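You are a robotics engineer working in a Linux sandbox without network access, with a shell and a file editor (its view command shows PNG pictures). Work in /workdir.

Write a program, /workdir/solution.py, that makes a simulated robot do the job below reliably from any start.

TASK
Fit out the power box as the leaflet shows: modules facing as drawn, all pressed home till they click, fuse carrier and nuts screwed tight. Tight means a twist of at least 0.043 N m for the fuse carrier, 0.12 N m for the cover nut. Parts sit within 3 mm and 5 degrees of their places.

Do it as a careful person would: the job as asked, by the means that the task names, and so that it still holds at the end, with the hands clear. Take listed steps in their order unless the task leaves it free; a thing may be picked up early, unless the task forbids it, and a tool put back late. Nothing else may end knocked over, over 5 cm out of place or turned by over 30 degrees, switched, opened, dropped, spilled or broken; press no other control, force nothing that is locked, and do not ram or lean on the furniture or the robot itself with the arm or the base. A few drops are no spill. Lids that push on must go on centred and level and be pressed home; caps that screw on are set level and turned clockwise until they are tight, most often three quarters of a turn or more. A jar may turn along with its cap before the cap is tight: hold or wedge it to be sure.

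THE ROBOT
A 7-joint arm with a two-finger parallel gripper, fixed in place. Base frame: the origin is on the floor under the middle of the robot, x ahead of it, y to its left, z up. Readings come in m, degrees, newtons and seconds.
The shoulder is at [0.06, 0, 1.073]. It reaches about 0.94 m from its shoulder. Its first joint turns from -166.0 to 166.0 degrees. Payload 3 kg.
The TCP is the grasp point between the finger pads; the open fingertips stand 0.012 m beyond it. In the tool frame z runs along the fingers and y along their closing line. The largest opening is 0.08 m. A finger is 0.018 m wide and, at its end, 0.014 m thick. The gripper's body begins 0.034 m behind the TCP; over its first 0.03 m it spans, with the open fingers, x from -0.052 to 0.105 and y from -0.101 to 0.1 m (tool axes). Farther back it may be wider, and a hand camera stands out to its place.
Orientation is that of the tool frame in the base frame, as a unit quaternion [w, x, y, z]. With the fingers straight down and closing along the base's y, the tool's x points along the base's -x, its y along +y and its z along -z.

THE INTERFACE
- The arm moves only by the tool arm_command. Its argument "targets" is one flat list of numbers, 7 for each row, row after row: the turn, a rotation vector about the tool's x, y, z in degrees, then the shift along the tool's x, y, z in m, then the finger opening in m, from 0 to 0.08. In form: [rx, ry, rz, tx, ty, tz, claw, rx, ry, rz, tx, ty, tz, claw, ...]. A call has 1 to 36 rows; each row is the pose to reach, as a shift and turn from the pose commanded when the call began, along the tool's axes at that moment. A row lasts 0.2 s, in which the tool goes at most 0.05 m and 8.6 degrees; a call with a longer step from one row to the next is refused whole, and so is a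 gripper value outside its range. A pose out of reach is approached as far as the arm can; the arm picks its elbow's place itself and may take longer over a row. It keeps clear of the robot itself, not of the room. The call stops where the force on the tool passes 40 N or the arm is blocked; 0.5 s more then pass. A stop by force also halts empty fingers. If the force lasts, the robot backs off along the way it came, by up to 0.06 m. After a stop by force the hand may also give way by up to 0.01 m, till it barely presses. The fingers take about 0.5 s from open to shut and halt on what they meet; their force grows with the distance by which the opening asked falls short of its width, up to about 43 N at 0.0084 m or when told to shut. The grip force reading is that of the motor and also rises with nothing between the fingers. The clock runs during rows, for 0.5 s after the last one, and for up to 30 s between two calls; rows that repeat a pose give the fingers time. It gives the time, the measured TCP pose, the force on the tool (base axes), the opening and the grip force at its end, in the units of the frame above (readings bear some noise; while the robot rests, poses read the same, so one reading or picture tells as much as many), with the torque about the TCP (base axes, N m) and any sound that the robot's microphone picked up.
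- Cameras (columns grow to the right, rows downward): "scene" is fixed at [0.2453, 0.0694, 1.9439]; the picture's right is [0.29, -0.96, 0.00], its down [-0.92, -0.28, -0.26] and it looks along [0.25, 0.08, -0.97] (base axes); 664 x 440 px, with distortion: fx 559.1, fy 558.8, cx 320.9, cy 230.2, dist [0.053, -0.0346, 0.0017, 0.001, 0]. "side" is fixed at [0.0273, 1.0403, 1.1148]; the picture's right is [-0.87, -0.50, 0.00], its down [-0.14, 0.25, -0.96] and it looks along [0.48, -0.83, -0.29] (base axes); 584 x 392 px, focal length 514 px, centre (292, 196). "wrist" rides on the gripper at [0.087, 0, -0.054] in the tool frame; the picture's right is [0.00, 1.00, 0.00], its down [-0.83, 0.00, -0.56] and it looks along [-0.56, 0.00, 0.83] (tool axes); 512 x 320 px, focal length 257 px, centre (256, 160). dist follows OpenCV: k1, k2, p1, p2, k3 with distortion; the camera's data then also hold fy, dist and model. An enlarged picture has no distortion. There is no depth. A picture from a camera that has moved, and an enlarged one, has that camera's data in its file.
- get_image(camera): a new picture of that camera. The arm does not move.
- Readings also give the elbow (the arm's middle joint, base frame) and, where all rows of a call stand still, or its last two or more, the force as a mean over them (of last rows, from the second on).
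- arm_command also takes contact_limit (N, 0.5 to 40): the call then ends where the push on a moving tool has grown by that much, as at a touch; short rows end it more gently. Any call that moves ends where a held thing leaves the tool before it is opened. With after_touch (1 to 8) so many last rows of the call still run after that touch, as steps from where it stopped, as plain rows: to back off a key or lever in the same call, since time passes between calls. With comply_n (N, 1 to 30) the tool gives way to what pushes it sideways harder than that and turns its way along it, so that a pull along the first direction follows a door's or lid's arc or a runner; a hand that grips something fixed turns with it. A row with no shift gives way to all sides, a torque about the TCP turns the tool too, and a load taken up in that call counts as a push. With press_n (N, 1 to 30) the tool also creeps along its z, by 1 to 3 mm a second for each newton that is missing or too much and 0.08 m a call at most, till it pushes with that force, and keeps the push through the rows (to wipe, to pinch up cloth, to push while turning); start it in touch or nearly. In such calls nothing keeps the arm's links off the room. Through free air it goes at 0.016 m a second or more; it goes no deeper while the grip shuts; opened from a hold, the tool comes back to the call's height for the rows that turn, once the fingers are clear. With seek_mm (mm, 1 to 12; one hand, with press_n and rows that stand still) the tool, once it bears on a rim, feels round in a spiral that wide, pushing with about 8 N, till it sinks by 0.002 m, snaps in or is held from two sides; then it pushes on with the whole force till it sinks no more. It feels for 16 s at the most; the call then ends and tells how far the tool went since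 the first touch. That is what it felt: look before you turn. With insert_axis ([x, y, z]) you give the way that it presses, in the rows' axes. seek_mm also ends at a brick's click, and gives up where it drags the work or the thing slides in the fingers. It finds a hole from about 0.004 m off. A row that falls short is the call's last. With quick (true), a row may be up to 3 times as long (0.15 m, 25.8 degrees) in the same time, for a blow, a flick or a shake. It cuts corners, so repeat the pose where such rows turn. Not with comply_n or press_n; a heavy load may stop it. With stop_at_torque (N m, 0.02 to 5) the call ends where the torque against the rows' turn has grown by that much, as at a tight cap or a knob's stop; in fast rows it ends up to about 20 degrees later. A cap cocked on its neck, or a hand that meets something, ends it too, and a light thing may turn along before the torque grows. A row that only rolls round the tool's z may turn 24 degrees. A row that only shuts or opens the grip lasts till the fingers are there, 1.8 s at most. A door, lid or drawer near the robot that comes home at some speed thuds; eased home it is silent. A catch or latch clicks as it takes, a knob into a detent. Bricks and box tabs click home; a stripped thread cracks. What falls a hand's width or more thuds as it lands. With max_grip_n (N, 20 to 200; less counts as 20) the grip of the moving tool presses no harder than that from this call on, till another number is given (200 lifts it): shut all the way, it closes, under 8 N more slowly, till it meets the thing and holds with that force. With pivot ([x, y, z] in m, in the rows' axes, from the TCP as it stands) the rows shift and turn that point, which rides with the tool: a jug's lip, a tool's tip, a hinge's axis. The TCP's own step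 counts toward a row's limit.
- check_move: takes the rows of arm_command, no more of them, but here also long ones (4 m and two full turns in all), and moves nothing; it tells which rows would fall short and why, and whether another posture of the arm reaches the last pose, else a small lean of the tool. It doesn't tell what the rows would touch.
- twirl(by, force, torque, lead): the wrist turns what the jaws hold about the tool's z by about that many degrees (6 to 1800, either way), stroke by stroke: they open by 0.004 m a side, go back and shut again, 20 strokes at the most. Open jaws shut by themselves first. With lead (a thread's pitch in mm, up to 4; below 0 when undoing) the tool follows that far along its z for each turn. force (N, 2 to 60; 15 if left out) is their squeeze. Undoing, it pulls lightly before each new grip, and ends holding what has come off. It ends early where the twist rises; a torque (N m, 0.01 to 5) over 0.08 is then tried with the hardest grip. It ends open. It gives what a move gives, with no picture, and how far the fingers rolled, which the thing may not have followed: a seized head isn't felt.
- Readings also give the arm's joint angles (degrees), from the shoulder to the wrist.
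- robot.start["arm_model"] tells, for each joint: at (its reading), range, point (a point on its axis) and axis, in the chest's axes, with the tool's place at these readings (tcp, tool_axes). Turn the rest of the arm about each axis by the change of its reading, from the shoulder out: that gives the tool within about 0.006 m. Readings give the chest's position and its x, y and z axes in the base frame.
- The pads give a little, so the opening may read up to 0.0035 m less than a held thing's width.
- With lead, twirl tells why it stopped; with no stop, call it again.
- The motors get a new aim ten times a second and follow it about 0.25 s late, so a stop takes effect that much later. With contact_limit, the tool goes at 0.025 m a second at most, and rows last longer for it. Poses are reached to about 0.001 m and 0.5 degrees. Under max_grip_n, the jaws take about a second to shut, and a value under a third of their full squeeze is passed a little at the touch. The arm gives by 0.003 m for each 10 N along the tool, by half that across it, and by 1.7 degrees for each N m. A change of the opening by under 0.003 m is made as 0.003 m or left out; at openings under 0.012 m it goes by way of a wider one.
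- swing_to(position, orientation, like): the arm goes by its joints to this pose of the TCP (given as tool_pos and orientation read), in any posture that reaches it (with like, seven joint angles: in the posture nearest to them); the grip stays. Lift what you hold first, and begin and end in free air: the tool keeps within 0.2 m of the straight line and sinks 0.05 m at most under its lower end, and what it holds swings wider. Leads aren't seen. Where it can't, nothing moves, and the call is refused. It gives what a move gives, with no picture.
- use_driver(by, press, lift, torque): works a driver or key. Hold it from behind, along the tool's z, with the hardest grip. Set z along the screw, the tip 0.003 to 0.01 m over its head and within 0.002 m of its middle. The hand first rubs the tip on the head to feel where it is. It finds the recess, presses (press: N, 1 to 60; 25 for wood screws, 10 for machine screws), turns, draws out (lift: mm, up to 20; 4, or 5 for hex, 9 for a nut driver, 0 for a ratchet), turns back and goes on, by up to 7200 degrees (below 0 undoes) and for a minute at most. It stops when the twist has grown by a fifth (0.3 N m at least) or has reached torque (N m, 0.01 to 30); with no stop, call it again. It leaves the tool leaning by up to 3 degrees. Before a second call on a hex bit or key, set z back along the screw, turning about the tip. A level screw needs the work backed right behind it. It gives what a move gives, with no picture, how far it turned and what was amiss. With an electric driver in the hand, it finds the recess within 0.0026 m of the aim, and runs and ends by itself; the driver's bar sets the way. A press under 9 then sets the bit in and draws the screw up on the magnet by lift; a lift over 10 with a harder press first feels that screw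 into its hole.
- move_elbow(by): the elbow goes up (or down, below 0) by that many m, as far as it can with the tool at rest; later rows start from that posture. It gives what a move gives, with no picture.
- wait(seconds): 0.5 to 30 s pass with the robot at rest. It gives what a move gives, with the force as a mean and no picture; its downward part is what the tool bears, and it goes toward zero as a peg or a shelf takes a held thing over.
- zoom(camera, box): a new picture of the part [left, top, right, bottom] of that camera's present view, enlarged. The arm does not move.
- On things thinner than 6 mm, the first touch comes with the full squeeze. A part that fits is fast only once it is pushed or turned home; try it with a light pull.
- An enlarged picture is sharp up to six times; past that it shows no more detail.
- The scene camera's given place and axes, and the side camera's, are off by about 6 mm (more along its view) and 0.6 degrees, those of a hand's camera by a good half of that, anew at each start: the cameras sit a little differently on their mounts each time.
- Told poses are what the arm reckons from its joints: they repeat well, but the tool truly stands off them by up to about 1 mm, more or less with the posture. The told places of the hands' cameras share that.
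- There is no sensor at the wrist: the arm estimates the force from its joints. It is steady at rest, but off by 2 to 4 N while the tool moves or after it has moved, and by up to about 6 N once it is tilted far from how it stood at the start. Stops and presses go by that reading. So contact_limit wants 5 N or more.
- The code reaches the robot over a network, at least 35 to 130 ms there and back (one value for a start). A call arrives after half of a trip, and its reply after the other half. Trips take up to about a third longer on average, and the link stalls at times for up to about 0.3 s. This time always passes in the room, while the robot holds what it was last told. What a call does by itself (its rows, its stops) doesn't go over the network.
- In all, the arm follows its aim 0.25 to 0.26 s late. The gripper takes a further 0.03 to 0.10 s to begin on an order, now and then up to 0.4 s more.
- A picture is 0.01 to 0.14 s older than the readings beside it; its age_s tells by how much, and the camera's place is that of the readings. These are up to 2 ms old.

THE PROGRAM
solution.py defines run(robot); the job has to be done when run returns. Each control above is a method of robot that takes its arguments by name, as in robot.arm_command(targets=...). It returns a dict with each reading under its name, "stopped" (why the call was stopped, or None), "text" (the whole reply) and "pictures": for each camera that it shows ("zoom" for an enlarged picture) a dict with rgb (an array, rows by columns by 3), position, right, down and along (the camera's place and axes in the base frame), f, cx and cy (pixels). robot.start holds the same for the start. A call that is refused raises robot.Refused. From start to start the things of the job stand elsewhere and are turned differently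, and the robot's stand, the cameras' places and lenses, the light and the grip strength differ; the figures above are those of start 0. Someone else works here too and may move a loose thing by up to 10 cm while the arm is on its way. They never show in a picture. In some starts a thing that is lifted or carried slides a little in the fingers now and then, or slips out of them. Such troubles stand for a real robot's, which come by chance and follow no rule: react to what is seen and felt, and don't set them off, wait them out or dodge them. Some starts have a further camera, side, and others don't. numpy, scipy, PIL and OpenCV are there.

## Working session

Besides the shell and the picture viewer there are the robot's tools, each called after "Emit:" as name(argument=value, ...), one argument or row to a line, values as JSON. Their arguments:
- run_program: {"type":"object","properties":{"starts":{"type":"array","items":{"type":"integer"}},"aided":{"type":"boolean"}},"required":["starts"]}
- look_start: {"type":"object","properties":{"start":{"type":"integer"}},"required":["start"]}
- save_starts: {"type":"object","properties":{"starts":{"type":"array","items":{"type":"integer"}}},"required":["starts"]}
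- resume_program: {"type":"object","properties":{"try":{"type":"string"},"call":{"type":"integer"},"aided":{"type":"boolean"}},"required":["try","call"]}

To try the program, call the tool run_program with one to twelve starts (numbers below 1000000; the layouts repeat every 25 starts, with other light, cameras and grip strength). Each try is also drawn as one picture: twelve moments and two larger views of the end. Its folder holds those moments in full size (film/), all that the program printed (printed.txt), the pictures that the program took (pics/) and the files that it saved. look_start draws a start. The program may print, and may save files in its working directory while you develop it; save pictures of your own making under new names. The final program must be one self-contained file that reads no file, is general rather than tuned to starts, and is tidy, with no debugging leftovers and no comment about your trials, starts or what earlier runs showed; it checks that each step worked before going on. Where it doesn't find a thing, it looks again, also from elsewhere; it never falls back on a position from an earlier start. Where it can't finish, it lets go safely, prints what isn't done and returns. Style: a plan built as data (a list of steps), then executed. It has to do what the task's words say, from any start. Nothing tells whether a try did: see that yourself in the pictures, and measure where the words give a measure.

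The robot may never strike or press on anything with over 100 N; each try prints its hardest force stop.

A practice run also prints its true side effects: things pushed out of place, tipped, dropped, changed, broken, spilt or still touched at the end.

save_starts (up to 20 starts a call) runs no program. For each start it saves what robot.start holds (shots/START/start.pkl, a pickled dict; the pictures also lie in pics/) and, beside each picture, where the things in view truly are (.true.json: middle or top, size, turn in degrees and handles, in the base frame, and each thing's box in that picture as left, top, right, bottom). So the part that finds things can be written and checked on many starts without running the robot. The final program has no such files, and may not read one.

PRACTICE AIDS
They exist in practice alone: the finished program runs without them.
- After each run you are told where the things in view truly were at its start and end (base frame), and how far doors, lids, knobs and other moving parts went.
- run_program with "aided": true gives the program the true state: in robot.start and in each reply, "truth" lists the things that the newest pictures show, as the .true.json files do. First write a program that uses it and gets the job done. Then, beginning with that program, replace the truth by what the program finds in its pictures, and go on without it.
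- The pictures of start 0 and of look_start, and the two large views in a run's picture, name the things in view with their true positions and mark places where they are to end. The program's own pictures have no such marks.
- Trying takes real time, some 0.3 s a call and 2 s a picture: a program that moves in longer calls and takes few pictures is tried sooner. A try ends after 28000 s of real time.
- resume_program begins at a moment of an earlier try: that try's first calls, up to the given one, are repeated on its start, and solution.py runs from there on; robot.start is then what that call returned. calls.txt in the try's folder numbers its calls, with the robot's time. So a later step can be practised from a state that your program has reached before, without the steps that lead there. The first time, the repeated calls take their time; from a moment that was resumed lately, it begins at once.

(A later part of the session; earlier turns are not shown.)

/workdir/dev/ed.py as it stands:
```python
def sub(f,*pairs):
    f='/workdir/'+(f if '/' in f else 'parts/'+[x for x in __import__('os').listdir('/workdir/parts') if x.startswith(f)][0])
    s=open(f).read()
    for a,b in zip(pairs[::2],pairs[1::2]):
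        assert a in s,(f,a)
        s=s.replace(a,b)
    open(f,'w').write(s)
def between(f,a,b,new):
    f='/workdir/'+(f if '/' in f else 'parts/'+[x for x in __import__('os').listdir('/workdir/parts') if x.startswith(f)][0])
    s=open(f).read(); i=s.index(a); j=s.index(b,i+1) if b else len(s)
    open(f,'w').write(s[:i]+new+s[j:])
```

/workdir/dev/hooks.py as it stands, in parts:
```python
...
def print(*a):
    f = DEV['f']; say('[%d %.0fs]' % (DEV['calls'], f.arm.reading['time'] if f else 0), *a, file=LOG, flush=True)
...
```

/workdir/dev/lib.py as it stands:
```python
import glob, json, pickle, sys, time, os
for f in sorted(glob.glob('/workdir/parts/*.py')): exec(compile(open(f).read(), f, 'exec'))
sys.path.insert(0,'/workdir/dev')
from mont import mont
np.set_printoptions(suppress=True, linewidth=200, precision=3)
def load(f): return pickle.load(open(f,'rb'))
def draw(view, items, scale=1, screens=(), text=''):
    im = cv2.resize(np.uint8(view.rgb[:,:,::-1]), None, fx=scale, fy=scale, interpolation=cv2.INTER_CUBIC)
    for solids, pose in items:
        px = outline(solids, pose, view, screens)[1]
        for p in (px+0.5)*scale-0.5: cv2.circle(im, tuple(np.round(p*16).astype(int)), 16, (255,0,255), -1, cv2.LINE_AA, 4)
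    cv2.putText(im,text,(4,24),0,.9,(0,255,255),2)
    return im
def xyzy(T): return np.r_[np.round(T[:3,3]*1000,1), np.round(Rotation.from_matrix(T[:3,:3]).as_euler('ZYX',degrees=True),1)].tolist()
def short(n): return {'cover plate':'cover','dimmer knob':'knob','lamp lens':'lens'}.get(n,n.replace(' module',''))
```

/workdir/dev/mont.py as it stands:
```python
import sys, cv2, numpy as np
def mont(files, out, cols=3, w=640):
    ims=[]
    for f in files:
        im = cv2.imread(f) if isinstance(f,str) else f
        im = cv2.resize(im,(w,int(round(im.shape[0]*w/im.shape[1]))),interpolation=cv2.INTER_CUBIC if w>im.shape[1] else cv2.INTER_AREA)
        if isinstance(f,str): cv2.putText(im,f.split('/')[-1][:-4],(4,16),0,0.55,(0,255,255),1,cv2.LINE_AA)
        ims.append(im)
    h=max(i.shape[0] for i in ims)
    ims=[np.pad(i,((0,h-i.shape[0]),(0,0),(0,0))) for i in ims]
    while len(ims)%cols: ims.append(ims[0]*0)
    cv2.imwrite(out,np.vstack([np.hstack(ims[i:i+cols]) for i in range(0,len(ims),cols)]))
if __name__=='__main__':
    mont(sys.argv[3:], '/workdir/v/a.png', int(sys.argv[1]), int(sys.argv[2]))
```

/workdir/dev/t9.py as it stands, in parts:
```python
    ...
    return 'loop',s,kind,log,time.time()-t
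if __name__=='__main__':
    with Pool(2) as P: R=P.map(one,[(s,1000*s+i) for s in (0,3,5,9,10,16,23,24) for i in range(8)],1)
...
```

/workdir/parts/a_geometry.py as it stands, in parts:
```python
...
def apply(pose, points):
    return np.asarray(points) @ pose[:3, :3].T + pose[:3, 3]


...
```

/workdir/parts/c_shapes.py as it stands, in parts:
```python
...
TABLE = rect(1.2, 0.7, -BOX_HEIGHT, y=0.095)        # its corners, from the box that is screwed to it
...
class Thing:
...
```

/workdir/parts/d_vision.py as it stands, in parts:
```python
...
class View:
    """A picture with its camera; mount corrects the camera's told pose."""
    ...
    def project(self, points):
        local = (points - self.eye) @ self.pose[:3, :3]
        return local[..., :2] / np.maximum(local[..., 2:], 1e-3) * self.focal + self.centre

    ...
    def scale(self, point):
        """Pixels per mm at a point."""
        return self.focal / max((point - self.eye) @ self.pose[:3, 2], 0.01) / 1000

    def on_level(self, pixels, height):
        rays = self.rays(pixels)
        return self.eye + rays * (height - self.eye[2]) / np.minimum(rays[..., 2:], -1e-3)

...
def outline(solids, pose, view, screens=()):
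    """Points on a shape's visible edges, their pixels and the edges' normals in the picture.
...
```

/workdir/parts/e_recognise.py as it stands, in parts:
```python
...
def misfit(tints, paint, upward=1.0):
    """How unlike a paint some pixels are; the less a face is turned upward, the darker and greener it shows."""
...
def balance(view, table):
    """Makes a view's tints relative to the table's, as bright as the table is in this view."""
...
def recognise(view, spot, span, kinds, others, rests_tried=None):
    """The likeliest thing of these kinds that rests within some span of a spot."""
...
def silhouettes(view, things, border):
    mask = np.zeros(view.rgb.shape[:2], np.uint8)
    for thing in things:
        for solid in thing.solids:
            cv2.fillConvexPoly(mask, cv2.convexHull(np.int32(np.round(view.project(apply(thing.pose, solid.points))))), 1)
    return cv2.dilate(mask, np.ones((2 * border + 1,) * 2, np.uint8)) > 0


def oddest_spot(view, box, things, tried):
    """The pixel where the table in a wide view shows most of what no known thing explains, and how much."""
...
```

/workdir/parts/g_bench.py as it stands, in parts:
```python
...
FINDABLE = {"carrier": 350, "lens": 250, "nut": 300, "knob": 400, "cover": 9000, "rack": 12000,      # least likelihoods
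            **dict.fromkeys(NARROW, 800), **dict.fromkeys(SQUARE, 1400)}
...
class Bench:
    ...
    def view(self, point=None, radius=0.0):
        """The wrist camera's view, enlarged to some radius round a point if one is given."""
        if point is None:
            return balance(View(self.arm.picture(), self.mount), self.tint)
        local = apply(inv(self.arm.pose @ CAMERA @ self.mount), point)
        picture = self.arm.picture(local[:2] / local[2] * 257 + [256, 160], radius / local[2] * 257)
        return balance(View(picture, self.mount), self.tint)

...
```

Emit:
run_program(
  starts=[1,2,4,6,7,8,11,12,13,15],
  aided=true,
)

```text
start 1: the program ran to its end; ended at 766 s after 445 calls; force stops 0; side effects: none; picture: runs/026_start1/film.png
truly, at the start (base frame, m): cover plate middle [0.13, -0.588, 0.753], turned -137.0 degrees; socket module middle [0.273, -0.208, 0.756], turned 96.0 degrees; switch module middle [0.478, -0.262, 0.75], turned -127.0 degrees; socket module middle [0.639, -0.176, 0.756], turned -61.0 degrees; switch module middle [0.415, -0.054, 0.75], turned -171.0 degrees; dimmer module middle [0.783, -0.262, 0.76], turned 115.0 degrees; fuse module middle [0.313, -0.128, 0.751], turned -160.0 degrees; blank module middle [0.587, -0.244, 0.75], turned 40.0 degrees; main switch module middle [0.588, -0.354, 0.75], turned -166.0 degrees; lamp module middle [0.517, -0.026, 0.751], turned -147.0 degrees; charger module middle [0.446, 0.027, 0.75], turned -152.0 degrees; charger module middle [0.701, -0.101, 0.75], turned -63.0 degrees; data module middle [0.722, 0.013, 0.75], turned 162.0 degrees; data module middle [0.554, -0.171, 0.75], turned -38.0 degrees; dimmer knob middle [0.042, -0.364, 0.776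], turned 151.0 degrees; lamp lens middle [0.02, -0.404, 0.774], turned 151.0 degrees
truly, at the end (base frame, m): cover plate middle [0.13, -0.588, 0.753], turned -137.0 degrees; socket module middle [0.425, -0.327, 0.781], turned -135.0 degrees; switch module middle [0.352, -0.401, 0.783], turned -135.0 degrees; socket module middle [0.376, -0.376, 0.781], turned -135.0 degrees; switch module middle [0.401, -0.352, 0.783], turned -135.0 degrees; dimmer module middle [0.327, -0.425, 0.786], turned -135.0 degrees; fuse module middle [0.378, -0.264, 0.781], turned 45.0 degrees; blank module middle [0.362, -0.281, 0.781], turned 45.0 degrees; main switch module middle [0.319, -0.326, 0.795], turned -120.0 degrees; lamp module middle [0.517, -0.026, 0.751], turned -147.0 degrees; charger module middle [0.354, -0.373, 0.813], turned 45.0 degrees; charger module middle [0.24, -0.386, 0.801], turned 44.0 degrees; data module middle [0.722, 0.013, 0.75], turned 162.0 degrees; data module middle [0.554, -0.171, 0.75], turned -38.0 degrees; dimmer knob middle [0.042, -0.364, 0.776], turned 151.0 degrees; lamp lens middle [0.02, -0.404, 0.774], turned 151.0 degrees

start 2: the program ran to its end; ended at 578 s after 368 calls; force stops 0; side effects: none; picture: runs/026_start2/film.png
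truly, at the start (base frame, m): cover plate middle [0.727, -0.416, 0.753], turned 0.0 degrees; socket module middle [0.656, 0.145, 0.756], turned -167.0 degrees; switch module middle [0.487, 0.403, 0.75], turned 93.0 degrees; socket module middle [0.435, 0.184, 0.756], turned -116.0 degrees; switch module middle [0.491, -0.159, 0.75], turned 32.0 degrees; dimmer module middle [0.72, 0.428, 0.76], turned 5.0 degrees; fuse module middle [0.583, 0.156, 0.751], turned 119.0 degrees; blank module middle [0.752, 0.15, 0.75], turned -42.0 degrees; main switch module middle [0.629, 0.489, 0.75], turned -123.0 degrees; lamp module middle [0.707, 0.28, 0.751], turned 147.0 degrees; charger module middle [0.556, 0.38, 0.75], turned -110.0 degrees; charger module middle [0.784, 0.269, 0.75], turned -55.0 degrees; data module middle [0.741, 0.355, 0.75], turned 89.0 degrees; data module middle [0.442, 0.046, 0.75], turned 9.0 degrees; dimmer knob middle [0.504, -0.277, 0.776], turned -167.0 degrees; lamp lens middle [0.514, -0.321, 0.774], turned -167.0 degrees
truly, at the end (base frame, m): cover plate middle [0.727, -0.416, 0.753], turned 0.0 degrees; socket module middle [0.682, -0.05, 0.781], turned -90.0 degrees; switch module middle [0.683, -0.085, 0.783], turned -90.0 degrees; socket module middle [0.682, 0.019, 0.781], turned -90.0 degrees; switch module middle [0.683, -0.016, 0.783], turned -90.0 degrees; dimmer module middle [0.682, -0.119, 0.786], turned -90.0 degrees; fuse module middle [0.604, 0.03, 0.781], turned 90.0 degrees; blank module middle [0.752, 0.15, 0.75], turned -42.0 degrees; main switch module middle [0.629, 0.489, 0.75], turned -123.0 degrees; lamp module middle [0.608, -0.071, 0.795], turned 0.0 degrees; charger module middle [0.556, 0.38, 0.75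], turned -110.0 degrees; charger module middle [0.784, 0.269, 0.75], turned -55.0 degrees; data module middle [0.4, -0.04, 0.756], turned 113.0 degrees; data module middle [0.776, -0.032, 0.75], turned 156.0 degrees; dimmer knob middle [0.504, -0.277, 0.776], turned -167.0 degrees; lamp lens middle [-0.047, -0.163, 0.052], turned -5.0 degrees

start 4: the program ran to its end; ended at 291 s after 186 calls; force stops 0; side effects: none; picture: runs/026_start4/film.png
truly, at the start (base frame, m): cover plate middle [0.57, 0.171, 0.753], turned 131.0 degrees; socket module middle [0.187, 0.783, 0.756], turned -34.0 degrees; switch module middle [-0.055, 0.618, 0.75], turned -7.0 degrees; socket module middle [0.281, 0.639, 0.756], turned -109.0 degrees; switch module middle [0.164, 0.699, 0.75], turned 101.0 degrees; dimmer module middle [0.076, 0.763, 0.76], turned 89.0 degrees; fuse module middle [0.201, 0.568, 0.751], turned -32.0 degrees; blank module middle [0.028, 0.56, 0.75], turned -14.0 degrees; main switch module middle [0.104, 0.582, 0.75], turned 163.0 degrees; lamp module middle [0.248, 0.278, 0.751], turned 53.0 degrees; charger module middle [0.188, 0.47, 0.75], turned 23.0 degrees; charger module middle [0.186, 0.357, 0.75], turned -116.0 degrees; data module middle [0.117, 0.424, 0.75], turned 49.0 degrees; data module middle [-0.022, 0.501, 0.75], turned 19.0 degrees; dimmer knob middle [0.358, 0.171, 0.776], turned -135.0 degrees; lamp lens middle [0.39, 0.139, 0.774], turned -135.0 degrees
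truly, at the end (base frame, m):

start 6: the program ran to its end; ended at 553 s after 344 calls; force stops 0; side effects: pb charger10 on the floor; picture: runs/026_start6/film.png
truly, at the start (base frame, m): cover plate middle [0.671, 0.255, 0.753], turned -80.0 degrees; socket module middle [0.077, 0.554, 0.756], turned -47.0 degrees; switch module middle [0.162, 0.507, 0.75], turned -122.0 degrees; socket module middle [0.261, 0.791, 0.756], turned -43.0 degrees; switch module middle [0.159, 0.686, 0.75], turned 53.0 degrees; dimmer module middle [0.321, 0.583, 0.76], turned -84.0 degrees; fuse module middle [0.096, 0.434, 0.751], turned 2.0 degrees; blank module middle [0.265, 0.631, 0.75], turned -70.0 degrees; main switch module middle [0.334, 0.269, 0.75], turned -38.0 degrees; lamp module middle [0.227, 0.461, 0.751], turned 148.0 degrees; charger module middle [-0.041, 0.619, 0.75], turned -35.0 degrees; charger module middle [0.245, 0.553, 0.75], turned 92.0 degrees; data module middle [0.126, 0.606, 0.75], turned 17.0 degrees; data module middle [0.084, 0.771, 0.75], turned -24.0 degrees; dimmer knob middle [0.471, 0.178, 0.776], turned -141.0 degrees; lamp lens middle [0.499, 0.143, 0.774], turned -141.0 degrees
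truly, at the end (base frame, m): cover plate middle [0.671, 0.255, 0.753], turned -80.0 degrees; socket module middle [0.398, 0.496, 0.781], turned -45.0 degrees; switch module middle [0.423, 0.472, 0.783], turned -45.0 degrees; socket module middle [0.447, 0.447, 0.781], turned -45.0 degrees; switch module middle [0.471, 0.423, 0.783], turned -45.0 degrees; dimmer module middle [0.382, 0.493, 0.818], turned -49.0 degrees; fuse module middle [0.096, 0.434, 0.751], turned 2.0 degrees; blank module middle [0.265, 0.631, 0.75], turned -70.0 degrees; main switch module middle [0.334, 0.269, 0.75], turned -38.0 degrees; lamp module middle [0.227, 0.461, 0.751], turned 148.0 degrees; charger module middle [-0.041, 0.619, 0.75], turned -35.0 degrees; charger module middle [-0.244, 0.558, 0.01], turned 172.0 degrees; data module middle [0.417, 0.389, 0.801], turned -45.0 degrees; data module middle [0.084, 0.771, 0.75], turned -24.0 degrees; dimmer knob middle [0.471, 0.178, 0.776], turned -141.0 degrees; lamp lens middle [0.499, 0.143, 0.774], turned -141.0 degrees

start 7: the program ran to its end; ended at 531 s after 322 calls; force stops 0; side effects: none; picture: runs/026_start7/film.png
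truly, at the start (base frame, m): cover plate middle [0.156, -0.63, 0.753], turned 34.0 degrees; socket module middle [0.406, -0.086, 0.756], turned 55.0 degrees; switch module middle [0.544, -0.435, 0.75], turned 49.0 degrees; socket module middle [0.526, -0.114, 0.756], turned -38.0 degrees; switch module middle [0.351, -0.152, 0.75], turned 67.0 degrees; dimmer module middle [0.748, -0.009, 0.76], turned 138.0 degrees; fuse module middle [0.673, -0.112, 0.751], turned 47.0 degrees; blank module middle [0.253, -0.352, 0.75], turned -167.0 degrees; main switch module middle [0.617, -0.036, 0.75], turned -130.0 degrees; lamp module middle [0.563, 0.01, 0.751], turned -91.0 degrees; charger module middle [0.574, -0.167, 0.75], turned -41.0 degrees; charger module middle [0.465, -0.003, 0.75], turned 119.0 degrees; data module middle [0.651, 0.033, 0.75], turned 5.0 degrees; data module middle [0.632, -0.208, 0.75], turned 125.0 degrees; dimmer knob middle [0.105, -0.443, 0.776], turned 119.0 degrees; lamp lens middle [0.066, -0.465, 0.774], turned 119.0 degrees
truly, at the end (base frame, m):

start 8: the program ran to its end; ended at 1459 s after 822 calls; force stops 7, the hardest at 47 N; side effects: none; picture: runs/026_start8/film.png
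truly, at the start (base frame, m): cover plate middle [0.708, 0.259, 0.753], turned 110.0 degrees; socket module middle [0.224, 0.479, 0.756], turned 9.0 degrees; switch module middle [0.528, 0.559, 0.75], turned 23.0 degrees; socket module middle [0.128, 0.752, 0.756], turned 64.0 degrees; switch module middle [0.328, 0.364, 0.75], turned -166.0 degrees; dimmer module middle [0.028, 0.612, 0.76], turned -126.0 degrees; fuse module middle [0.088, 0.658, 0.751], turned -125.0 degrees; blank module middle [0.239, 0.76, 0.75], turned 158.0 degrees; main switch module middle [0.23, 0.669, 0.75], turned -59.0 degrees; lamp module middle [0.163, 0.432, 0.751], turned -80.0 degrees; charger module middle [0.004, 0.737, 0.75], turned 134.0 degrees; charger module middle [0.42, 0.694, 0.75], turned 7.0 degrees; data module middle [0.35, 0.736, 0.75], turned 144.0 degrees; data module middle [0.166, 0.559, 0.75], turned 33.0 degrees; dimmer knob middle [0.451, 0.234, 0.776], turned -142.0 degrees; lamp lens middle [0.479, 0.199, 0.774], turned -142.0 degrees
truly, at the end (base frame, m): cover plate middle [0.708, 0.259, 0.753], turned 110.0 degrees; socket module middle [0.363, 0.602, 0.781], turned -45.0 degrees; switch module middle [0.387, 0.578, 0.783], turned -45.0 degrees; socket module middle [0.411, 0.553, 0.781], turned -45.0 degrees; switch module middle [0.436, 0.529, 0.783], turned -45.0 degrees; dimmer module middle [0.46, 0.504, 0.786], turned -45.0 degrees; fuse module middle [0.299, 0.555, 0.781], turned 135.0 degrees; blank module middle [0.22, 0.77, 0.75], turned 131.0 degrees; main switch module middle [0.418, 0.548, 0.815], turned -46.0 degrees; lamp module middle [0.276, 0.809, 0.751], turned -161.0 degrees; charger module middle [0.004, 0.737, 0.75],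 turned 134.0 degrees; charger module middle [0.42, 0.694, 0.75], turned 7.0 degrees; data module middle [0.35, 0.736, 0.75], turned 144.0 degrees; data module middle [0.058, 0.501, 0.756], turned 129.0 degrees; dimmer knob middle [0.451, 0.234, 0.776], turned -142.0 degrees; lamp lens middle [0.479, 0.199, 0.774], turned -142.0 degrees

start 11: the program ran to its end; ended at 619 s after 380 calls; force stops 0; side effects: none; picture: runs/026_start11/film.png
truly, at the start (base frame, m): cover plate middle [0.568, -0.292, 0.753], turned 83.0 degrees; socket module middle [0.322, 0.2, 0.756], turned 34.0 degrees; switch module middle [0.619, 0.197, 0.75], turned -56.0 degrees; socket module middle [0.498, 0.313, 0.756], turned 108.0 degrees; switch module middle [0.435, 0.42, 0.75], turned -152.0 degrees; dimmer module middle [0.507, 0.539, 0.76], turned -145.0 degrees; fuse module middle [0.325, 0.071, 0.751], turned 86.0 degrees; blank module middle [0.545, 0.227, 0.75], turned 46.0 degrees; main switch module middle [0.369, 0.489, 0.75], turned -72.0 degrees; lamp module middle [0.619, -0.032, 0.751], turned 134.0 degrees; charger module middle [0.396, 0.284, 0.75], turned -16.0 degrees; charger module middle [0.441, 0.202, 0.75], turned 145.0 degrees; data module middle [0.604, 0.115, 0.75], turned 119.0 degrees; data module middle [0.307, -0.053, 0.75], turned 104.0 degrees; dimmer knob middle [0.336, -0.235, 0.776], turned -172.0 degrees; lamp lens middle [0.343, -0.28, 0.774], turned -172.0 degrees
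truly, at the end (base frame, m): cover plate middle [0.568, -0.292, 0.753], turned 83.0 degrees; socket module middle [0.532, 0.069, 0.781], turned -90.0 degrees; switch module middle [0.533, -0.035, 0.783], turned -90.0 degrees; socket module middle [0.532, 0.0, 0.781], turned -90.0 degrees; switch module middle [0.533, 0.034, 0.783], turned -90.0 degrees; dimmer module middle [0.532, -0.069, 0.786], turned -90.0 degrees; fuse module middle [0.454, 0.08, 0.781], turned 90.0 degrees; blank module middle [0.457, -0.058, 0.795], turned -118.0 degrees; main switch module middle [0.537, -0.014, 0.815], turned -91.0 degrees; lamp module middle [0.619, -0.032, 0.751], turned 134.0 degrees; charger module middle [0.396, 0.284, 0.75], turned -16.0 degrees; charger module middle [0.624, 0.025, 0.75], turned -36.0 degrees; data module middle [0.604, 0.117, 0.75], turned 117.0 degrees; data module middle [0.307, -0.053, 0.75], turned 104.0 degrees; dimmer knob middle [0.336, -0.235, 0.776], turned -172.0 degrees; lamp lens middle [0.659, -0.015, 0.747], turned 78.0 degrees

start 12: the program ran to its end; ended at 667 s after 394 calls; force stops 0; side effects: none; picture: runs/026_start12/film.png
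truly, at the start (base frame, m): cover plate middle [0.687, -0.392, 0.753], turned 176.0 degrees; socket module middle [0.466, 0.372, 0.756], turned 90.0 degrees; switch module middle [0.386, -0.038, 0.75], turned -18.0 degrees; socket module middle [0.465, 0.158, 0.756], turned 17.0 degrees; switch module middle [0.387, 0.41, 0.75], turned 26.0 degrees; dimmer module middle [0.543, 0.26, 0.76], turned -8.0 degrees; fuse module middle [0.396, 0.262, 0.751], turned -119.0 degrees; blank module middle [0.626, 0.202, 0.75], turned 137.0 degrees; main switch module middle [0.641, 0.422, 0.75], turned -97.0 degrees; lamp module middle [0.745, 0.228, 0.751], turned -134.0 degrees; charger module middle [0.504, 0.499, 0.75], turned 13.0 degrees; charger module middle [0.698, 0.295, 0.75], turned -100.0 degrees; data module middle [0.571, 0.4, 0.75], turned -105.0 degrees; data module middle [0.442, 0.067, 0.75], turned -1.0 degrees; dimmer knob middle [0.443, -0.21, 0.776], turned 180.0 degrees; lamp lens middle [0.443, -0.255, 0.774], turned -180.0 degrees
truly, at the end (base frame, m): cover plate middle [0.687, -0.392, 0.753], turned 176.0 degrees; socket module middle [0.632, 0.0, 0.781], turned -90.0 degrees; switch module middle [0.633, 0.034, 0.783], turned -90.0 degrees; socket module middle [0.632, 0.069, 0.781], turned -90.0 degrees; switch module middle [0.632, -0.034, 0.783], turned -89.0 degrees; dimmer module middle [0.632, -0.069, 0.786], turned -90.0 degrees; fuse module middle [0.554, 0.081, 0.781], turned 90.0 degrees; blank module middle [0.555, 0.057, 0.781], turned 90.0 degrees; main switch module middle [0.641, 0.422, 0.75], turned -97.0 degrees; lamp module middle [0.575, -0.044, 0.796], turned 100.0 degrees; charger module middle [0.549, -0.009,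 0.795], turned -161.0 degrees; charger module middle [0.584, 0.012, 0.795], turned 7.0 degrees; data module middle [0.571, 0.4, 0.75], turned -105.0 degrees; data module middle [0.442, 0.067, 0.75], turned -1.0 degrees; dimmer knob middle [0.443, -0.21, 0.776], turned 180.0 degrees; lamp lens middle [0.443, -0.255, 0.774], turned -180.0 degrees

start 13: the program ran to its end; ended at 426 s after 246 calls; force stops 0; side effects: none; picture: runs/026_start13/film.png
truly, at the start (base frame, m): cover plate middle [0.768, 0.27, 0.753], turned -58.0 degrees; socket module middle [0.387, 0.292, 0.756], turned -149.0 degrees; switch module middle [0.453, 0.608, 0.75], turned -66.0 degrees; socket module middle [0.3, 0.552, 0.756], turned -17.0 degrees; switch module middle [0.21, 0.533, 0.75], turned -124.0 degrees; dimmer module middle [0.3, 0.832, 0.76], turned -31.0 degrees; fuse module middle [0.147, 0.594, 0.751], turned 108.0 degrees; blank module middle [0.375, 0.659, 0.75], turned -36.0 degrees; main switch module middle [0.065, 0.769, 0.75], turned -54.0 degrees; lamp module middle [0.281, 0.766, 0.751], turned 47.0 degrees; charger module middle [0.244, 0.465, 0.75], turned -178.0 degrees; charger module middle [0.033, 0.59, 0.75], turned -159.0 degrees; data module middle [0.173, 0.77, 0.75], turned -126.0 degrees; data module middle [0.115, 0.491, 0.75], turned 165.0 degrees; dimmer knob middle [0.5, 0.178, 0.776], turned -144.0 degrees; lamp lens middle [0.526, 0.142, 0.774], turned -144.0 degrees
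truly, at the end (base frame, m): cover plate middle [0.768, 0.27, 0.753], turned -58.0 degrees; socket module middle [0.433, 0.531, 0.781], turned -45.0 degrees; switch module middle [0.532, 0.401, 0.803], turned -45.0 degrees; socket module middle [0.3, 0.552, 0.756], turned -17.0 degrees; switch module middle [0.458, 0.507, 0.783], turned -45.0 degrees; dimmer module middle [0.3, 0.832, 0.76], turned -31.0 degrees; fuse module middle [0.172, 0.598, 0.756], turned 170.0 degrees; blank module middle [0.602, 0.487, 0.75], turned 152.0 degrees; main switch module middle [0.065, 0.769, 0.75], turned -54.0 degrees; lamp module middle [0.281, 0.766, 0.751], turned 47.0 degrees; charger module middle [0.397, 0.45, 0.795], turned 120.0 degrees; charger module middle [0.033, 0.59, 0.75], turned -159.0 degrees; data module middle [0.173, 0.77, 0.75], turned -126.0 degrees; data module middle [0.115, 0.491, 0.75], turned 165.0 degrees; dimmer knob middle [0.427, 0.436, 0.792], turned -89.0 degrees; lamp lens middle [0.526, 0.142, 0.774], turned -144.0 degrees

start 15: the program ran to its end; ended at 603 s after 373 calls; force stops 0; side effects: none; picture: runs/026_start15/film.png
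truly, at the start (base frame, m): cover plate middle [0.569, -0.185, 0.753], turned -86.0 degrees; socket module middle [0.759, 0.349, 0.756], turned 27.0 degrees; switch module middle [0.491, 0.478, 0.75], turned 28.0 degrees; socket module middle [0.648, 0.623, 0.756], turned -54.0 degrees; switch module middle [0.344, 0.466, 0.75], turned -89.0 degrees; dimmer module middle [0.662, 0.398, 0.76], turned 15.0 degrees; fuse module middle [0.464, 0.349, 0.751], turned -101.0 degrees; blank module middle [0.61, 0.523, 0.75], turned -172.0 degrees; main switch module middle [0.471, 0.284, 0.75], turned -36.0 degrees; lamp module middle [0.544, 0.411, 0.751], turned -86.0 degrees; charger module middle [0.354, 0.353, 0.75], turned -29.0 degrees; charger module middle [0.65, 0.282, 0.75], turned 22.0 degrees; data module middle [0.419, 0.533, 0.75], turned 68.0 degrees; data module middle [0.378, 0.2, 0.75], turned -87.0 degrees; dimmer knob middle [0.339, -0.09, 0.776], turned 178.0 degrees; lamp lens middle [0.338, -0.135, 0.774], turned 178.0 degrees
truly, at the end (base frame, m): cover plate middle [0.569, -0.185, 0.753], turned -86.0 degrees; socket module middle [0.582, 0.169, 0.781], turned -90.0 degrees; switch module middle [0.583, 0.065, 0.783], turned -90.0 degrees; socket module middle [0.582, 0.1, 0.781], turned -90.0 degrees; switch module middle [0.583, 0.134, 0.783], turned -90.0 degrees; dimmer module middle [0.662, 0.398, 0.76], turned 15.0 degrees; fuse module middle [0.464, 0.349, 0.751], turned -101.0 degrees; blank module middle [0.522, 0.187, 0.795], turned 88.0 degrees; main switch module middle [0.471, 0.284, 0.75], turned -36.0 degrees; lamp module middle [0.306, 0.017, 0.751], turned 118.0 degrees; charger module middle [0.507, 0.099, 0.795],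 turned 180.0 degrees; charger module middle [0.65, 0.282, 0.75], turned 22.0 degrees; data module middle [0.419, 0.533, 0.75], turned 68.0 degrees; data module middle [0.378, 0.2, 0.75], turned -87.0 degrees; dimmer knob middle [0.499, -0.003, 0.793], turned -171.0 degrees; lamp lens middle [0.338, -0.135, 0.774], turned 178.0 degrees
```

```bash
cd /workdir; for d in runs/026_*; do echo "== $d"; grep -E "try [0-9]+:|TROUBLE|Traceback|Error|missing \['" $d/log.txt | cut -c1-170 | head -24; done; grep -h " ease " runs/026_*/log.txt | awk '{print}' | grep -v " 0.0$" | cut -c1-100 | head -12
```

```text
== runs/026_start1
== runs/026_start11
== runs/026_start12
[44 80s] SURVEY () missing ['fuse']
== runs/026_start13
[39 70s] SURVEY () missing ['fuse']
== runs/026_start15
[134 219s] socket, try 1: the hand was stopped: stopped in row 5: the held thing left the tool; the commanded pose is now the measured one
== runs/026_start2
== runs/026_start4
[164 265s] TROUBLE swing_to was refused: it found no way there; nothing moved
== runs/026_start6
[79 134s] switch, try 1: the jaws missed the switch
== runs/026_start7
== runs/026_start8
[44 78s] SURVEY () missing ['fuse']
[106 193s] switch, try 1: the hand was stopped: the held thing left the tool; the commanded pose is now the measured one
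[135 236s] SURVEY () missing ['fuse', 'switch']
[170 308s] switch, try 2: the hand was stopped: stopped in row 5: the force on the tool passed its limit at 42 N (the readings are from after the stop); the commanded pos
[207 370s] SURVEY () missing ['fuse', 'switch']
[216 394s] switch, try 3: the hand was stopped: stopped in row 5: the force on the tool passed its limit at 46 N (the readings are from after the stop); the commanded pos
[252 454s] SURVEY () missing ['fuse', 'switch']
[261 477s] switch, try 4: the hand was stopped: stopped in row 4: the force on the tool passed its limit at 47 N (the readings are from after the stop); the commanded pos
[297 540s] SURVEY () missing ['fuse', 'switch']
[306 563s] switch, try 5: the hand was stopped: stopped in row 4: the force on the tool passed its limit at 47 N (the readings are from after the stop); the commanded pos
[343 626s] SURVEY () missing ['fuse']
[353 654s] switch, try 6: the hand was stopped: stopped in row 5: the force on the tool passed its limit at 42 N (the readings are from after the stop); the commanded pos
[388 715s] SURVEY () missing ['fuse']
[397 734s] switch, try 7: the hand was stopped: stopped in row 5: the force on the tool passed its limit at 41 N (the readings are from after the stop); the commanded pos
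[435 795s] SURVEY () missing ['fuse']
[448 826s] switch, try 8: the hand was stopped: stopped in row 1: the force on the tool passed its limit at 46 N (the readings are from after the stop); the commanded pos
[482 883s] SURVEY () missing ['fuse', 'switch']
[557 999s] SURVEY (0.0, 0.75) missing ['fuse', 'switch']
[588 1059s] SURVEY (0.12, 0.5) missing ['fuse']
[755 1353s] TROUBLE the hand was stopped: the held thing left the tool; the commanded pose is now the measured one
[124 217s]    ease [-3.5  4.3 16.6] [-1.3  1.7  7.5] -0.1
[197 337s]    ease [-5.3  6.7 20.3] [-2.5  2.8  8.2] 0.2
[101 179s]    ease [-4.3 -0.9 19.2] [-0.6 -0.6  9.7] -0.1
[163 274s]    ease [-4.9  1.1 20.6] [ 1.5 -0.7  8.8] -0.1
[267 448s]    ease [-4.1  0.8 16.5] [-0.6  1.4  6.8] -0.3
[241 384s]    ease [-11.4  -2.4  30. ] [-4.2  1.3  5.2] -0.1
[63 105s]    ease [-15.   -0.8  29.6] [-5.5 -0.6  8.9] 0.1
[187 297s]    ease [-2.9  0.5 16.5] [ 1.9 -1.3  6.1] -0.1
[99 155s]    ease [-2.2 -1.8 14.7] [-1.7 -1.   8.8] -0.3
[154 260s]    ease [-2.8 -3.2 14.6] [-1.5 -1.5  9.6] -0.1
[239 387s]    ease [-9.7 -4.  30. ] [-2.5  3.2  7.9] -0.1
[133 215s]    ease [-7.2  8.5 29.3] [-1.7  2.1  8.6] 0.1
```

```bash
cd /workdir; s(){ awk -v a=$2 -v b=$3 '{n=substr($1,2)+0} n>=a && n<=b' runs/026_start$1/log.txt | grep -v "odd swing" | cut -c1-230; echo; }; s 8 92 107;  s 8 108 172 | grep -vE "saw (data|charger|socket|nut|dimmer|lamp|main|cover|rack|knob|lens|carrier).*\] $"; grep -h "SWING FAILED" runs/026_start4/log.txt | head -3 | cut -c1-200; python dev/mont.py 3 400 runs/026_start8/o01{3[0-5],4*,5*,6*}_{saw,hand}.jpg 2>&1 | tail -1; ls runs/026_start8/o01[3-6]*
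```

```text
[95 175s]    touch short by 3.9 [-2.2 -0.4  1.5]
[95 175s]    ease [-2.2 -0.4  1.5] [-2.2 -0.4  1.5] 0.0
[97 178s]   set down [325.0, -75.0, -25.0, 130.9, -0.1, -0.0] pitch 55
[98 178s]    saw switch 3116 [324.8, -75.2, -25.0, 130.6, -0.1, 0.0] 
[100 180s]    saw switch 2884 [325.0, -75.5, -25.0, 130.6, -0.2, 0.1] 
[102 184s]    touch short by -0.1 [0.6 0.3 0.1]
[104 187s]   picked switch width 44.0 of 45.0 pitch -0 cost 0.6
[106 193s]      SWING FAILED [ 52.7  27.6 -11.4 113.3   9.1  41.9  17.4] [ 86.6  36.5 -29.9  99.6  22.6  50.5  92. ] the hand was stopped: the held thing left the tool; the commanded pose is now the measured one
[106 193s]      SWING FAILED [ 22.9  19.3   2.8 126.9  -1.7  33.5 -58.5] [ 86.6  36.5 -29.9  99.6  22.6  50.5  92. ] the hand was stopped: the held thing left the tool; the commanded pose is now the measured one
[106 193s] switch, try 1: the hand was stopped: the held thing left the tool; the commanded pose is now the measured one
[106 193s]   WITHDRAW switch 0.0 [-34.8, 39.4, 103.1, -179.8, 0.0, -179.6]

[115 198s]    saw switch 3043 [76.8, 124.1, -34.1, 67.4, -80.9, 0.6] 
[127 209s]    saw blank 1636 [-304.1, -110.4, -34.0, 96.6, 81.0, -0.3] 
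[128 209s]    saw blank 2575 [-264.5, 64.2, -33.9, 23.0, 81.1, -0.0] 
[129 209s]    saw knob 96 [-298.6, -177.4, -33.3, 135.4, 89.9, -49.6] REJECTED
[130 209s]    saw carrier 111 [-326.6, -27.9, -28.8, 45.2, 0.0, -179.9] REJECTED
[133 236s]    saw carrier 163 [-78.8, -228.2, -37.2, 125.2, 89.9, 77.6] REJECTED
[134 236s]     hole contrast -0.00
[134 236s]    saw blank 0 [-301.4, 318.5, -24.4, -174.8, -0.0, -0.1] REJECTED
[135 236s]    saw lens 11 [-105.4, -230.6, -38.4, 125.6, 89.9, 170.4] REJECTED
[135 236s] SURVEY () missing ['fuse', 'switch']
[135 236s] STEP 1 switch real 531
[137 246s]    saw switch 2732 [76.6, 124.4, -34.1, 67.0, -80.8, 0.5] 
[139 252s]    touch short by 0.6 [ 0.9 -0.2  0.3]
[141 255s]   picked switch width 45.0 of 45.0 pitch 15 cost 1.3
[144 263s]    touch short by 4.8 [-0.3 -0.8  2.7]
[144 263s]    ease [-0.3 -0.8  2.7] [-0.3 -0.8  2.7] 0.0
[146 266s]   set down [24.4, -152.2, -34.1, 74.5, -81.0, 0.4] pitch 15
[147 266s]    saw switch 3007 [24.0, -151.5, -34.1, 74.3, -80.8, 0.4] 
[150 271s]    saw switch 2428 [24.3, -151.8, -34.2, 73.9, -80.8, 1.2] 
[152 276s]    touch short by -0.0 [ 1.6 -1.5  1.9]
[154 279s]   picked switch width 45.0 of 45.0 pitch -25 cost 1.0
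[158 288s]    touch short by 4.8 [-1.6  0.3  1.8]
[158 288s]    ease [-1.6  0.3  1.8] [-1.6  0.3  1.8] 0.0
[160 291s]   set down [25.0, -150.0, -25.0, -135.3, 0.0, -0.1] pitch 56
[161 291s]    saw switch 2811 [25.4, -149.0, -25.0, -135.3, -0.0, -0.1] 
[163 295s]    saw switch 2998 [25.4, -149.3, -25.0, -135.4, 0.1, -0.1] 
[165 299s]    touch short by -0.2 [ 2.1 -0.2 -0.8]
[167 302s]   picked switch width 44.0 of 45.0 pitch -0 cost 0.7
[169 306s]    in hand [0.8, 0.0, 13.8, 0.2, -0.3, -180.0] moved [-0.9  0.1  0.3] [ 0.2 -0.4  0. ] gain 105
[170 308s] switch, try 2: the hand was stopped: stopped in row 5: the force on the tool passed its limit at 42 N (the readings are from after the stop); the commanded pose is now the measured one
[170 308s]   WITHDRAW switch 0.0443 [-31.8, 43.9, 65.7, 0.0, -0.5, -178.5]
[172 309s]    in hand [0.9, -0.3, 7.4, -0.2, 6.5, 179.1] moved [ 0.  -0.3 -6.3] [ 0.9  6.7 -0.4] gain 104

[164 265s]      SWING FAILED [-47.   41.6  87.  161.  -87.6  38.8  61.9] [ -59.1   51.2   95.3  164.4 -102.1   41.2   69.5] swing_to was refused: it found no way there; nothing moved
[164 265s]      SWING FAILED [-35.1  35.2  78.4 157.5 -74.   39.1  53.7] [ -59.1   51.2   95.3  164.4 -102.1   41.2   69.5] swing_to was refused: it found no way there; nothing moved
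[164 265s]      SWING FAILED [-12.   24.   62.2 150.2 -49.1  41.4  39.5] [ -59.1   51.2   95.3  164.4 -102.1   41.2   69.5] swing_to was refused: it found no way there; nothing moved
AttributeError: 'NoneType' object has no attribute 'shape'
runs/026_start8/o0130_saw.jpg
runs/026_start8/o0133_saw.jpg
runs/026_start8/o0134_saw.jpg
runs/026_start8/o0135_saw.jpg
runs/026_start8/o0137_saw.jpg
runs/026_start8/o0147_saw.jpg
runs/026_start8/o0150_saw.jpg
runs/026_start8/o0161_saw.jpg
runs/026_start8/o0163_saw.jpg
runs/026_start8/o0169_hand.jpg
```

```bash
cd /workdir; cat > dev/t8.py <<'E'
exec(open('/workdir/dev/lib.py').read())
ims=[load('/workdir/runs/026_start8/p0169.pkl')['rgb'][:,:,::-1], load('/workdir/runs/026_start8/p0172.pkl')['rgb'][:,:,::-1]]
for f in sorted(glob.glob('/workdir/runs/026_start8/p01[12]*.pkl')):
    d=load(f)
    if d['f']<260: ims.append(d['rgb'][:,:,::-1])
ims=ims[:4]
cv2.imwrite('/workdir/v/a.png',np.vstack([np.hstack(ims[i:i+2]) for i in (0,2)]))
ims=[]
for f in sorted(glob.glob('/workdir/runs/026_*/d[23]*_top.pkl')):
    if 'd3' in f or not glob.glob(os.path.dirname(f)+'/d3*top*'): ims.append(cv2.resize(load(f)['rgb'][:,:,::-1],(420,262),interpolation=cv2.INTER_AREA))
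ims+=[0*ims[0]]*(-len(ims)%3)
cv2.imwrite('/workdir/v/b.png',np.vstack([np.hstack(ims[i:i+3]) for i in range(0,len(ims),3)]))
E
python dev/t8.py
```

```text
(no output)
```

View /workdir/v/a.png

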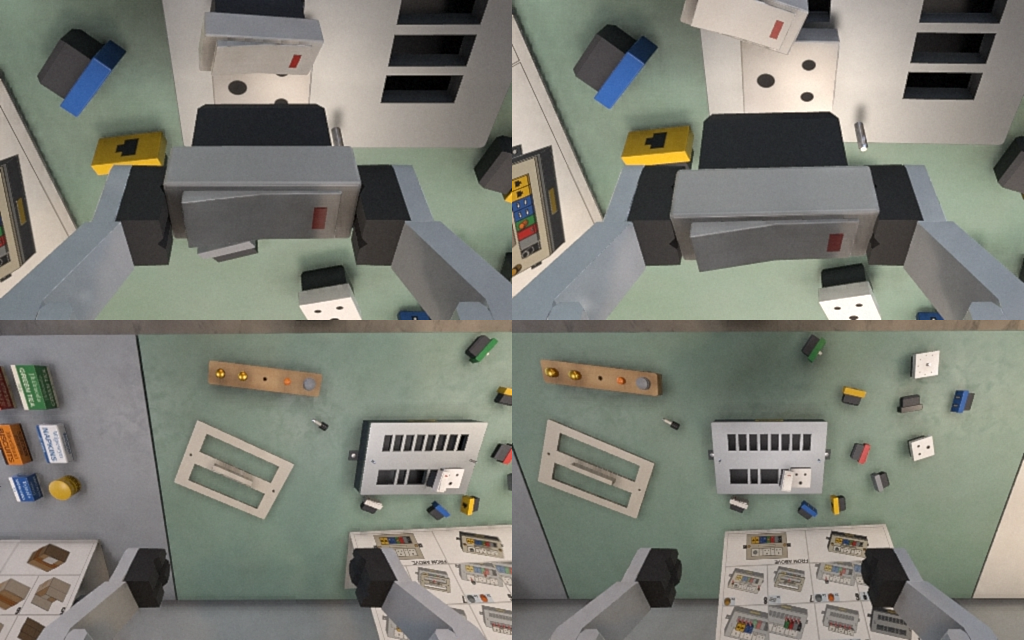

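View /workdir/v/b.png

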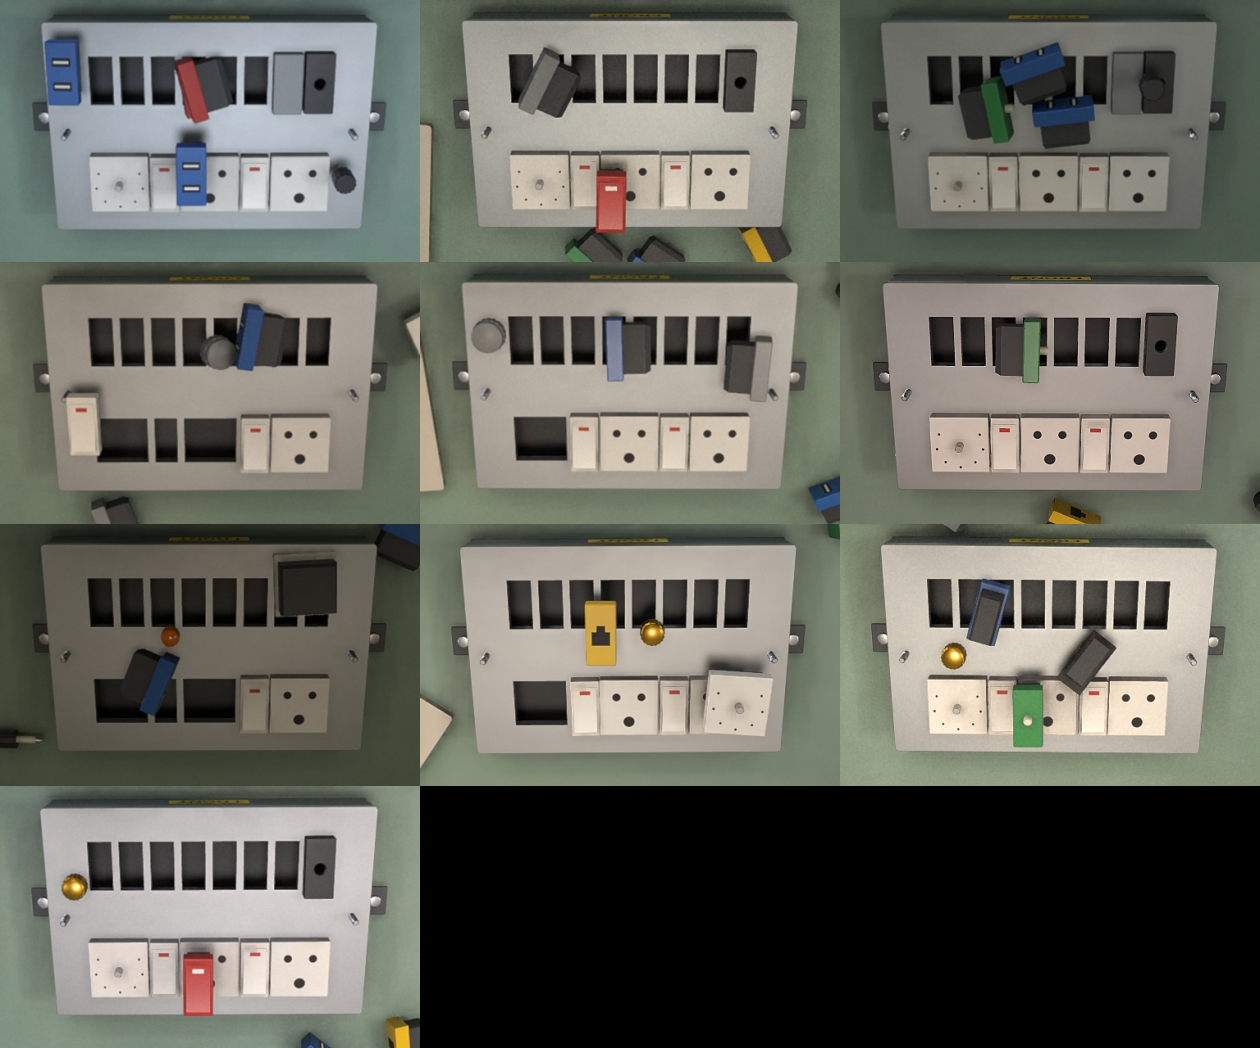

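```bash
cd /workdir; python - <<'E'
exec(open('dev/ed.py').read())
between('e','def oddest_spot(',None,'''def peak(oddness, tried, blur):
    """The pixel round which a map is highest, away from those that were tried, and its height there."""
    for pixel in tried:
        cv2.circle(oddness, np.int32(pixel), int(2.7 * blur), 0, -1)
    _, most, _, pixel = cv2.minMaxLoc(cv2.GaussianBlur(oddness, (0, 0), blur))
    return np.array(pixel, float), most


def table_oddness(view, box, things):
    """How much each pixel of the table in a wide view shows of what no known thing explains."""
    smooth = cv2.medianBlur(np.uint8(view.image * 15), 41) / 15
    oddness = np.clip(norm(view.image - smooth, axis=2) - 0.8, 0, 1.5) + np.clip(misfit(view.tints, "table") - 1.8, 0, 1)
    table = np.zeros(oddness.shape, np.uint8)
    cv2.fillConvexPoly(table, np.int32(view.project(apply(box, TABLE))), 1)
    return oddness * ((cv2.erode(table, np.ones((7, 7), np.uint8)) > 0) & ~silhouettes(view, things, 3))


def top_oddness(view, base, things):
    """How clear an edge each pixel of a big thing shows that is no known thing's."""
    slope = norm(np.dstack(np.gradient(view.image, axis=(0, 1))), axis=2)
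    oddness = np.clip(slope - 0.3, 0, 0.4) * silhouettes(view, [base], 0)
    for thing in things:
        for pixel in outline(thing.solids, thing.pose, view)[1]:
            cv2.circle(oddness, np.int32(np.round(pixel)), 5, 0, -1)
    return oddness
''')
E
cat > dev/t10.py <<'E'
exec(open('/workdir/dev/lib.py').read())
def setup(f):
    d=load(f); v=balance(View(d,d['mount']),d['tint']); things=[Thing(k,p,mounted=m) for k,p,m in d['things']]; return d,v,things
if __name__=='__main__':
  ims=[]
  for run in sorted(glob.glob('/workdir/runs/026_*')):
    d,v,things=setup(run+'/d_ref.pkl'); o=top_oddness(v,things[0],things); line='%s ref %.3f'%(run[-7:],peak(o.copy(),[],7*v.scale(d['box'][:3,3]))[1]); found=[]
    for f in sorted(glob.glob(run+'/d[0-9]*_top.pkl')):
        d,v,things=setup(f); kind=f.split('/')[-1].split('_')[1].replace('-',' '); things+=found; box=d['box']
        o=top_oddness(v,things[0],things); px,m=peak(o.copy(),[],7*v.scale(box[:3,3])); spot=v.on_level(px,box[2,3]+.018)
        t=recognise(v,spot-[0,0,.012],.026,{kind},things)
        ok=t.likelihood>FINDABLE[kind]*.5
        if ok: found.append(t)
        line+=' | %s %.3f %d'%(kind,m,t.likelihood)
        im=draw(v,[(t.solids,t.pose)],text='%s %.3f %d'%(kind,m,t.likelihood)); im[...,1]=np.clip(im[...,1]+o*400,0,255); cv2.circle(im,np.int32(px),5,(0,0,255),2); ims.append(cv2.resize(im,(320,200),interpolation=cv2.INTER_AREA))
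    print(line)
  ims+=[0*ims[0]]*(-len(ims)%5)
  cv2.imwrite('/workdir/v/a.png',np.vstack([np.hstack(ims[i:i+5]) for i in range(0,len(ims),5)]))
E
export OMP_NUM_THREADS=1; time python dev/t10.py
```

```text
_start1 ref 0.084 | charger 0.203 5113 | main switch 0.191 5444 | charger 0.198 6522 | carrier 0.147 -80
start11 ref 0.086 | charger 0.089 -345 | blank 0.098 2408 | main switch 0.088 5451 | lens 0.074 27
start12 ref 0.025 | charger 0.062 5901 | charger 0.086 6194 | lamp 0.098 6398 | carrier 0.048 -38
start13 ref 0.087 | switch 0.171 2771 | charger 0.117 5244 | blank 0.096 340 | knob 0.104 56
start15 ref 0.116 | lamp 0.116 -212 | charger 0.115 -231 | blank 0.133 -171 | knob 0.118 -53
_start2 ref 0.060 | lamp 0.081 3999 | data 0.055 -405 | data 0.046 -166 | lens 0.049 26
_start4 ref 0.099 | charger 0.131 5303 | socket 0.125 38 | lens 0.129 219
_start6 ref 0.113 | data 0.120 6279 | charger 0.104 -445 | dimmer 0.145 816 | nut 0.155 2012
_start7 ref 0.072 | charger 0.144 3183 | lamp 0.079 1027 | fuse 0.193 1280 | nut 0.256 2093
_start8 ref 0.073 | main switch 0.107 5552 | lamp 0.077 -75 | nut 0.257 2023
real	0m35.937s
user	0m35.218s
sys	0m0.338s
```

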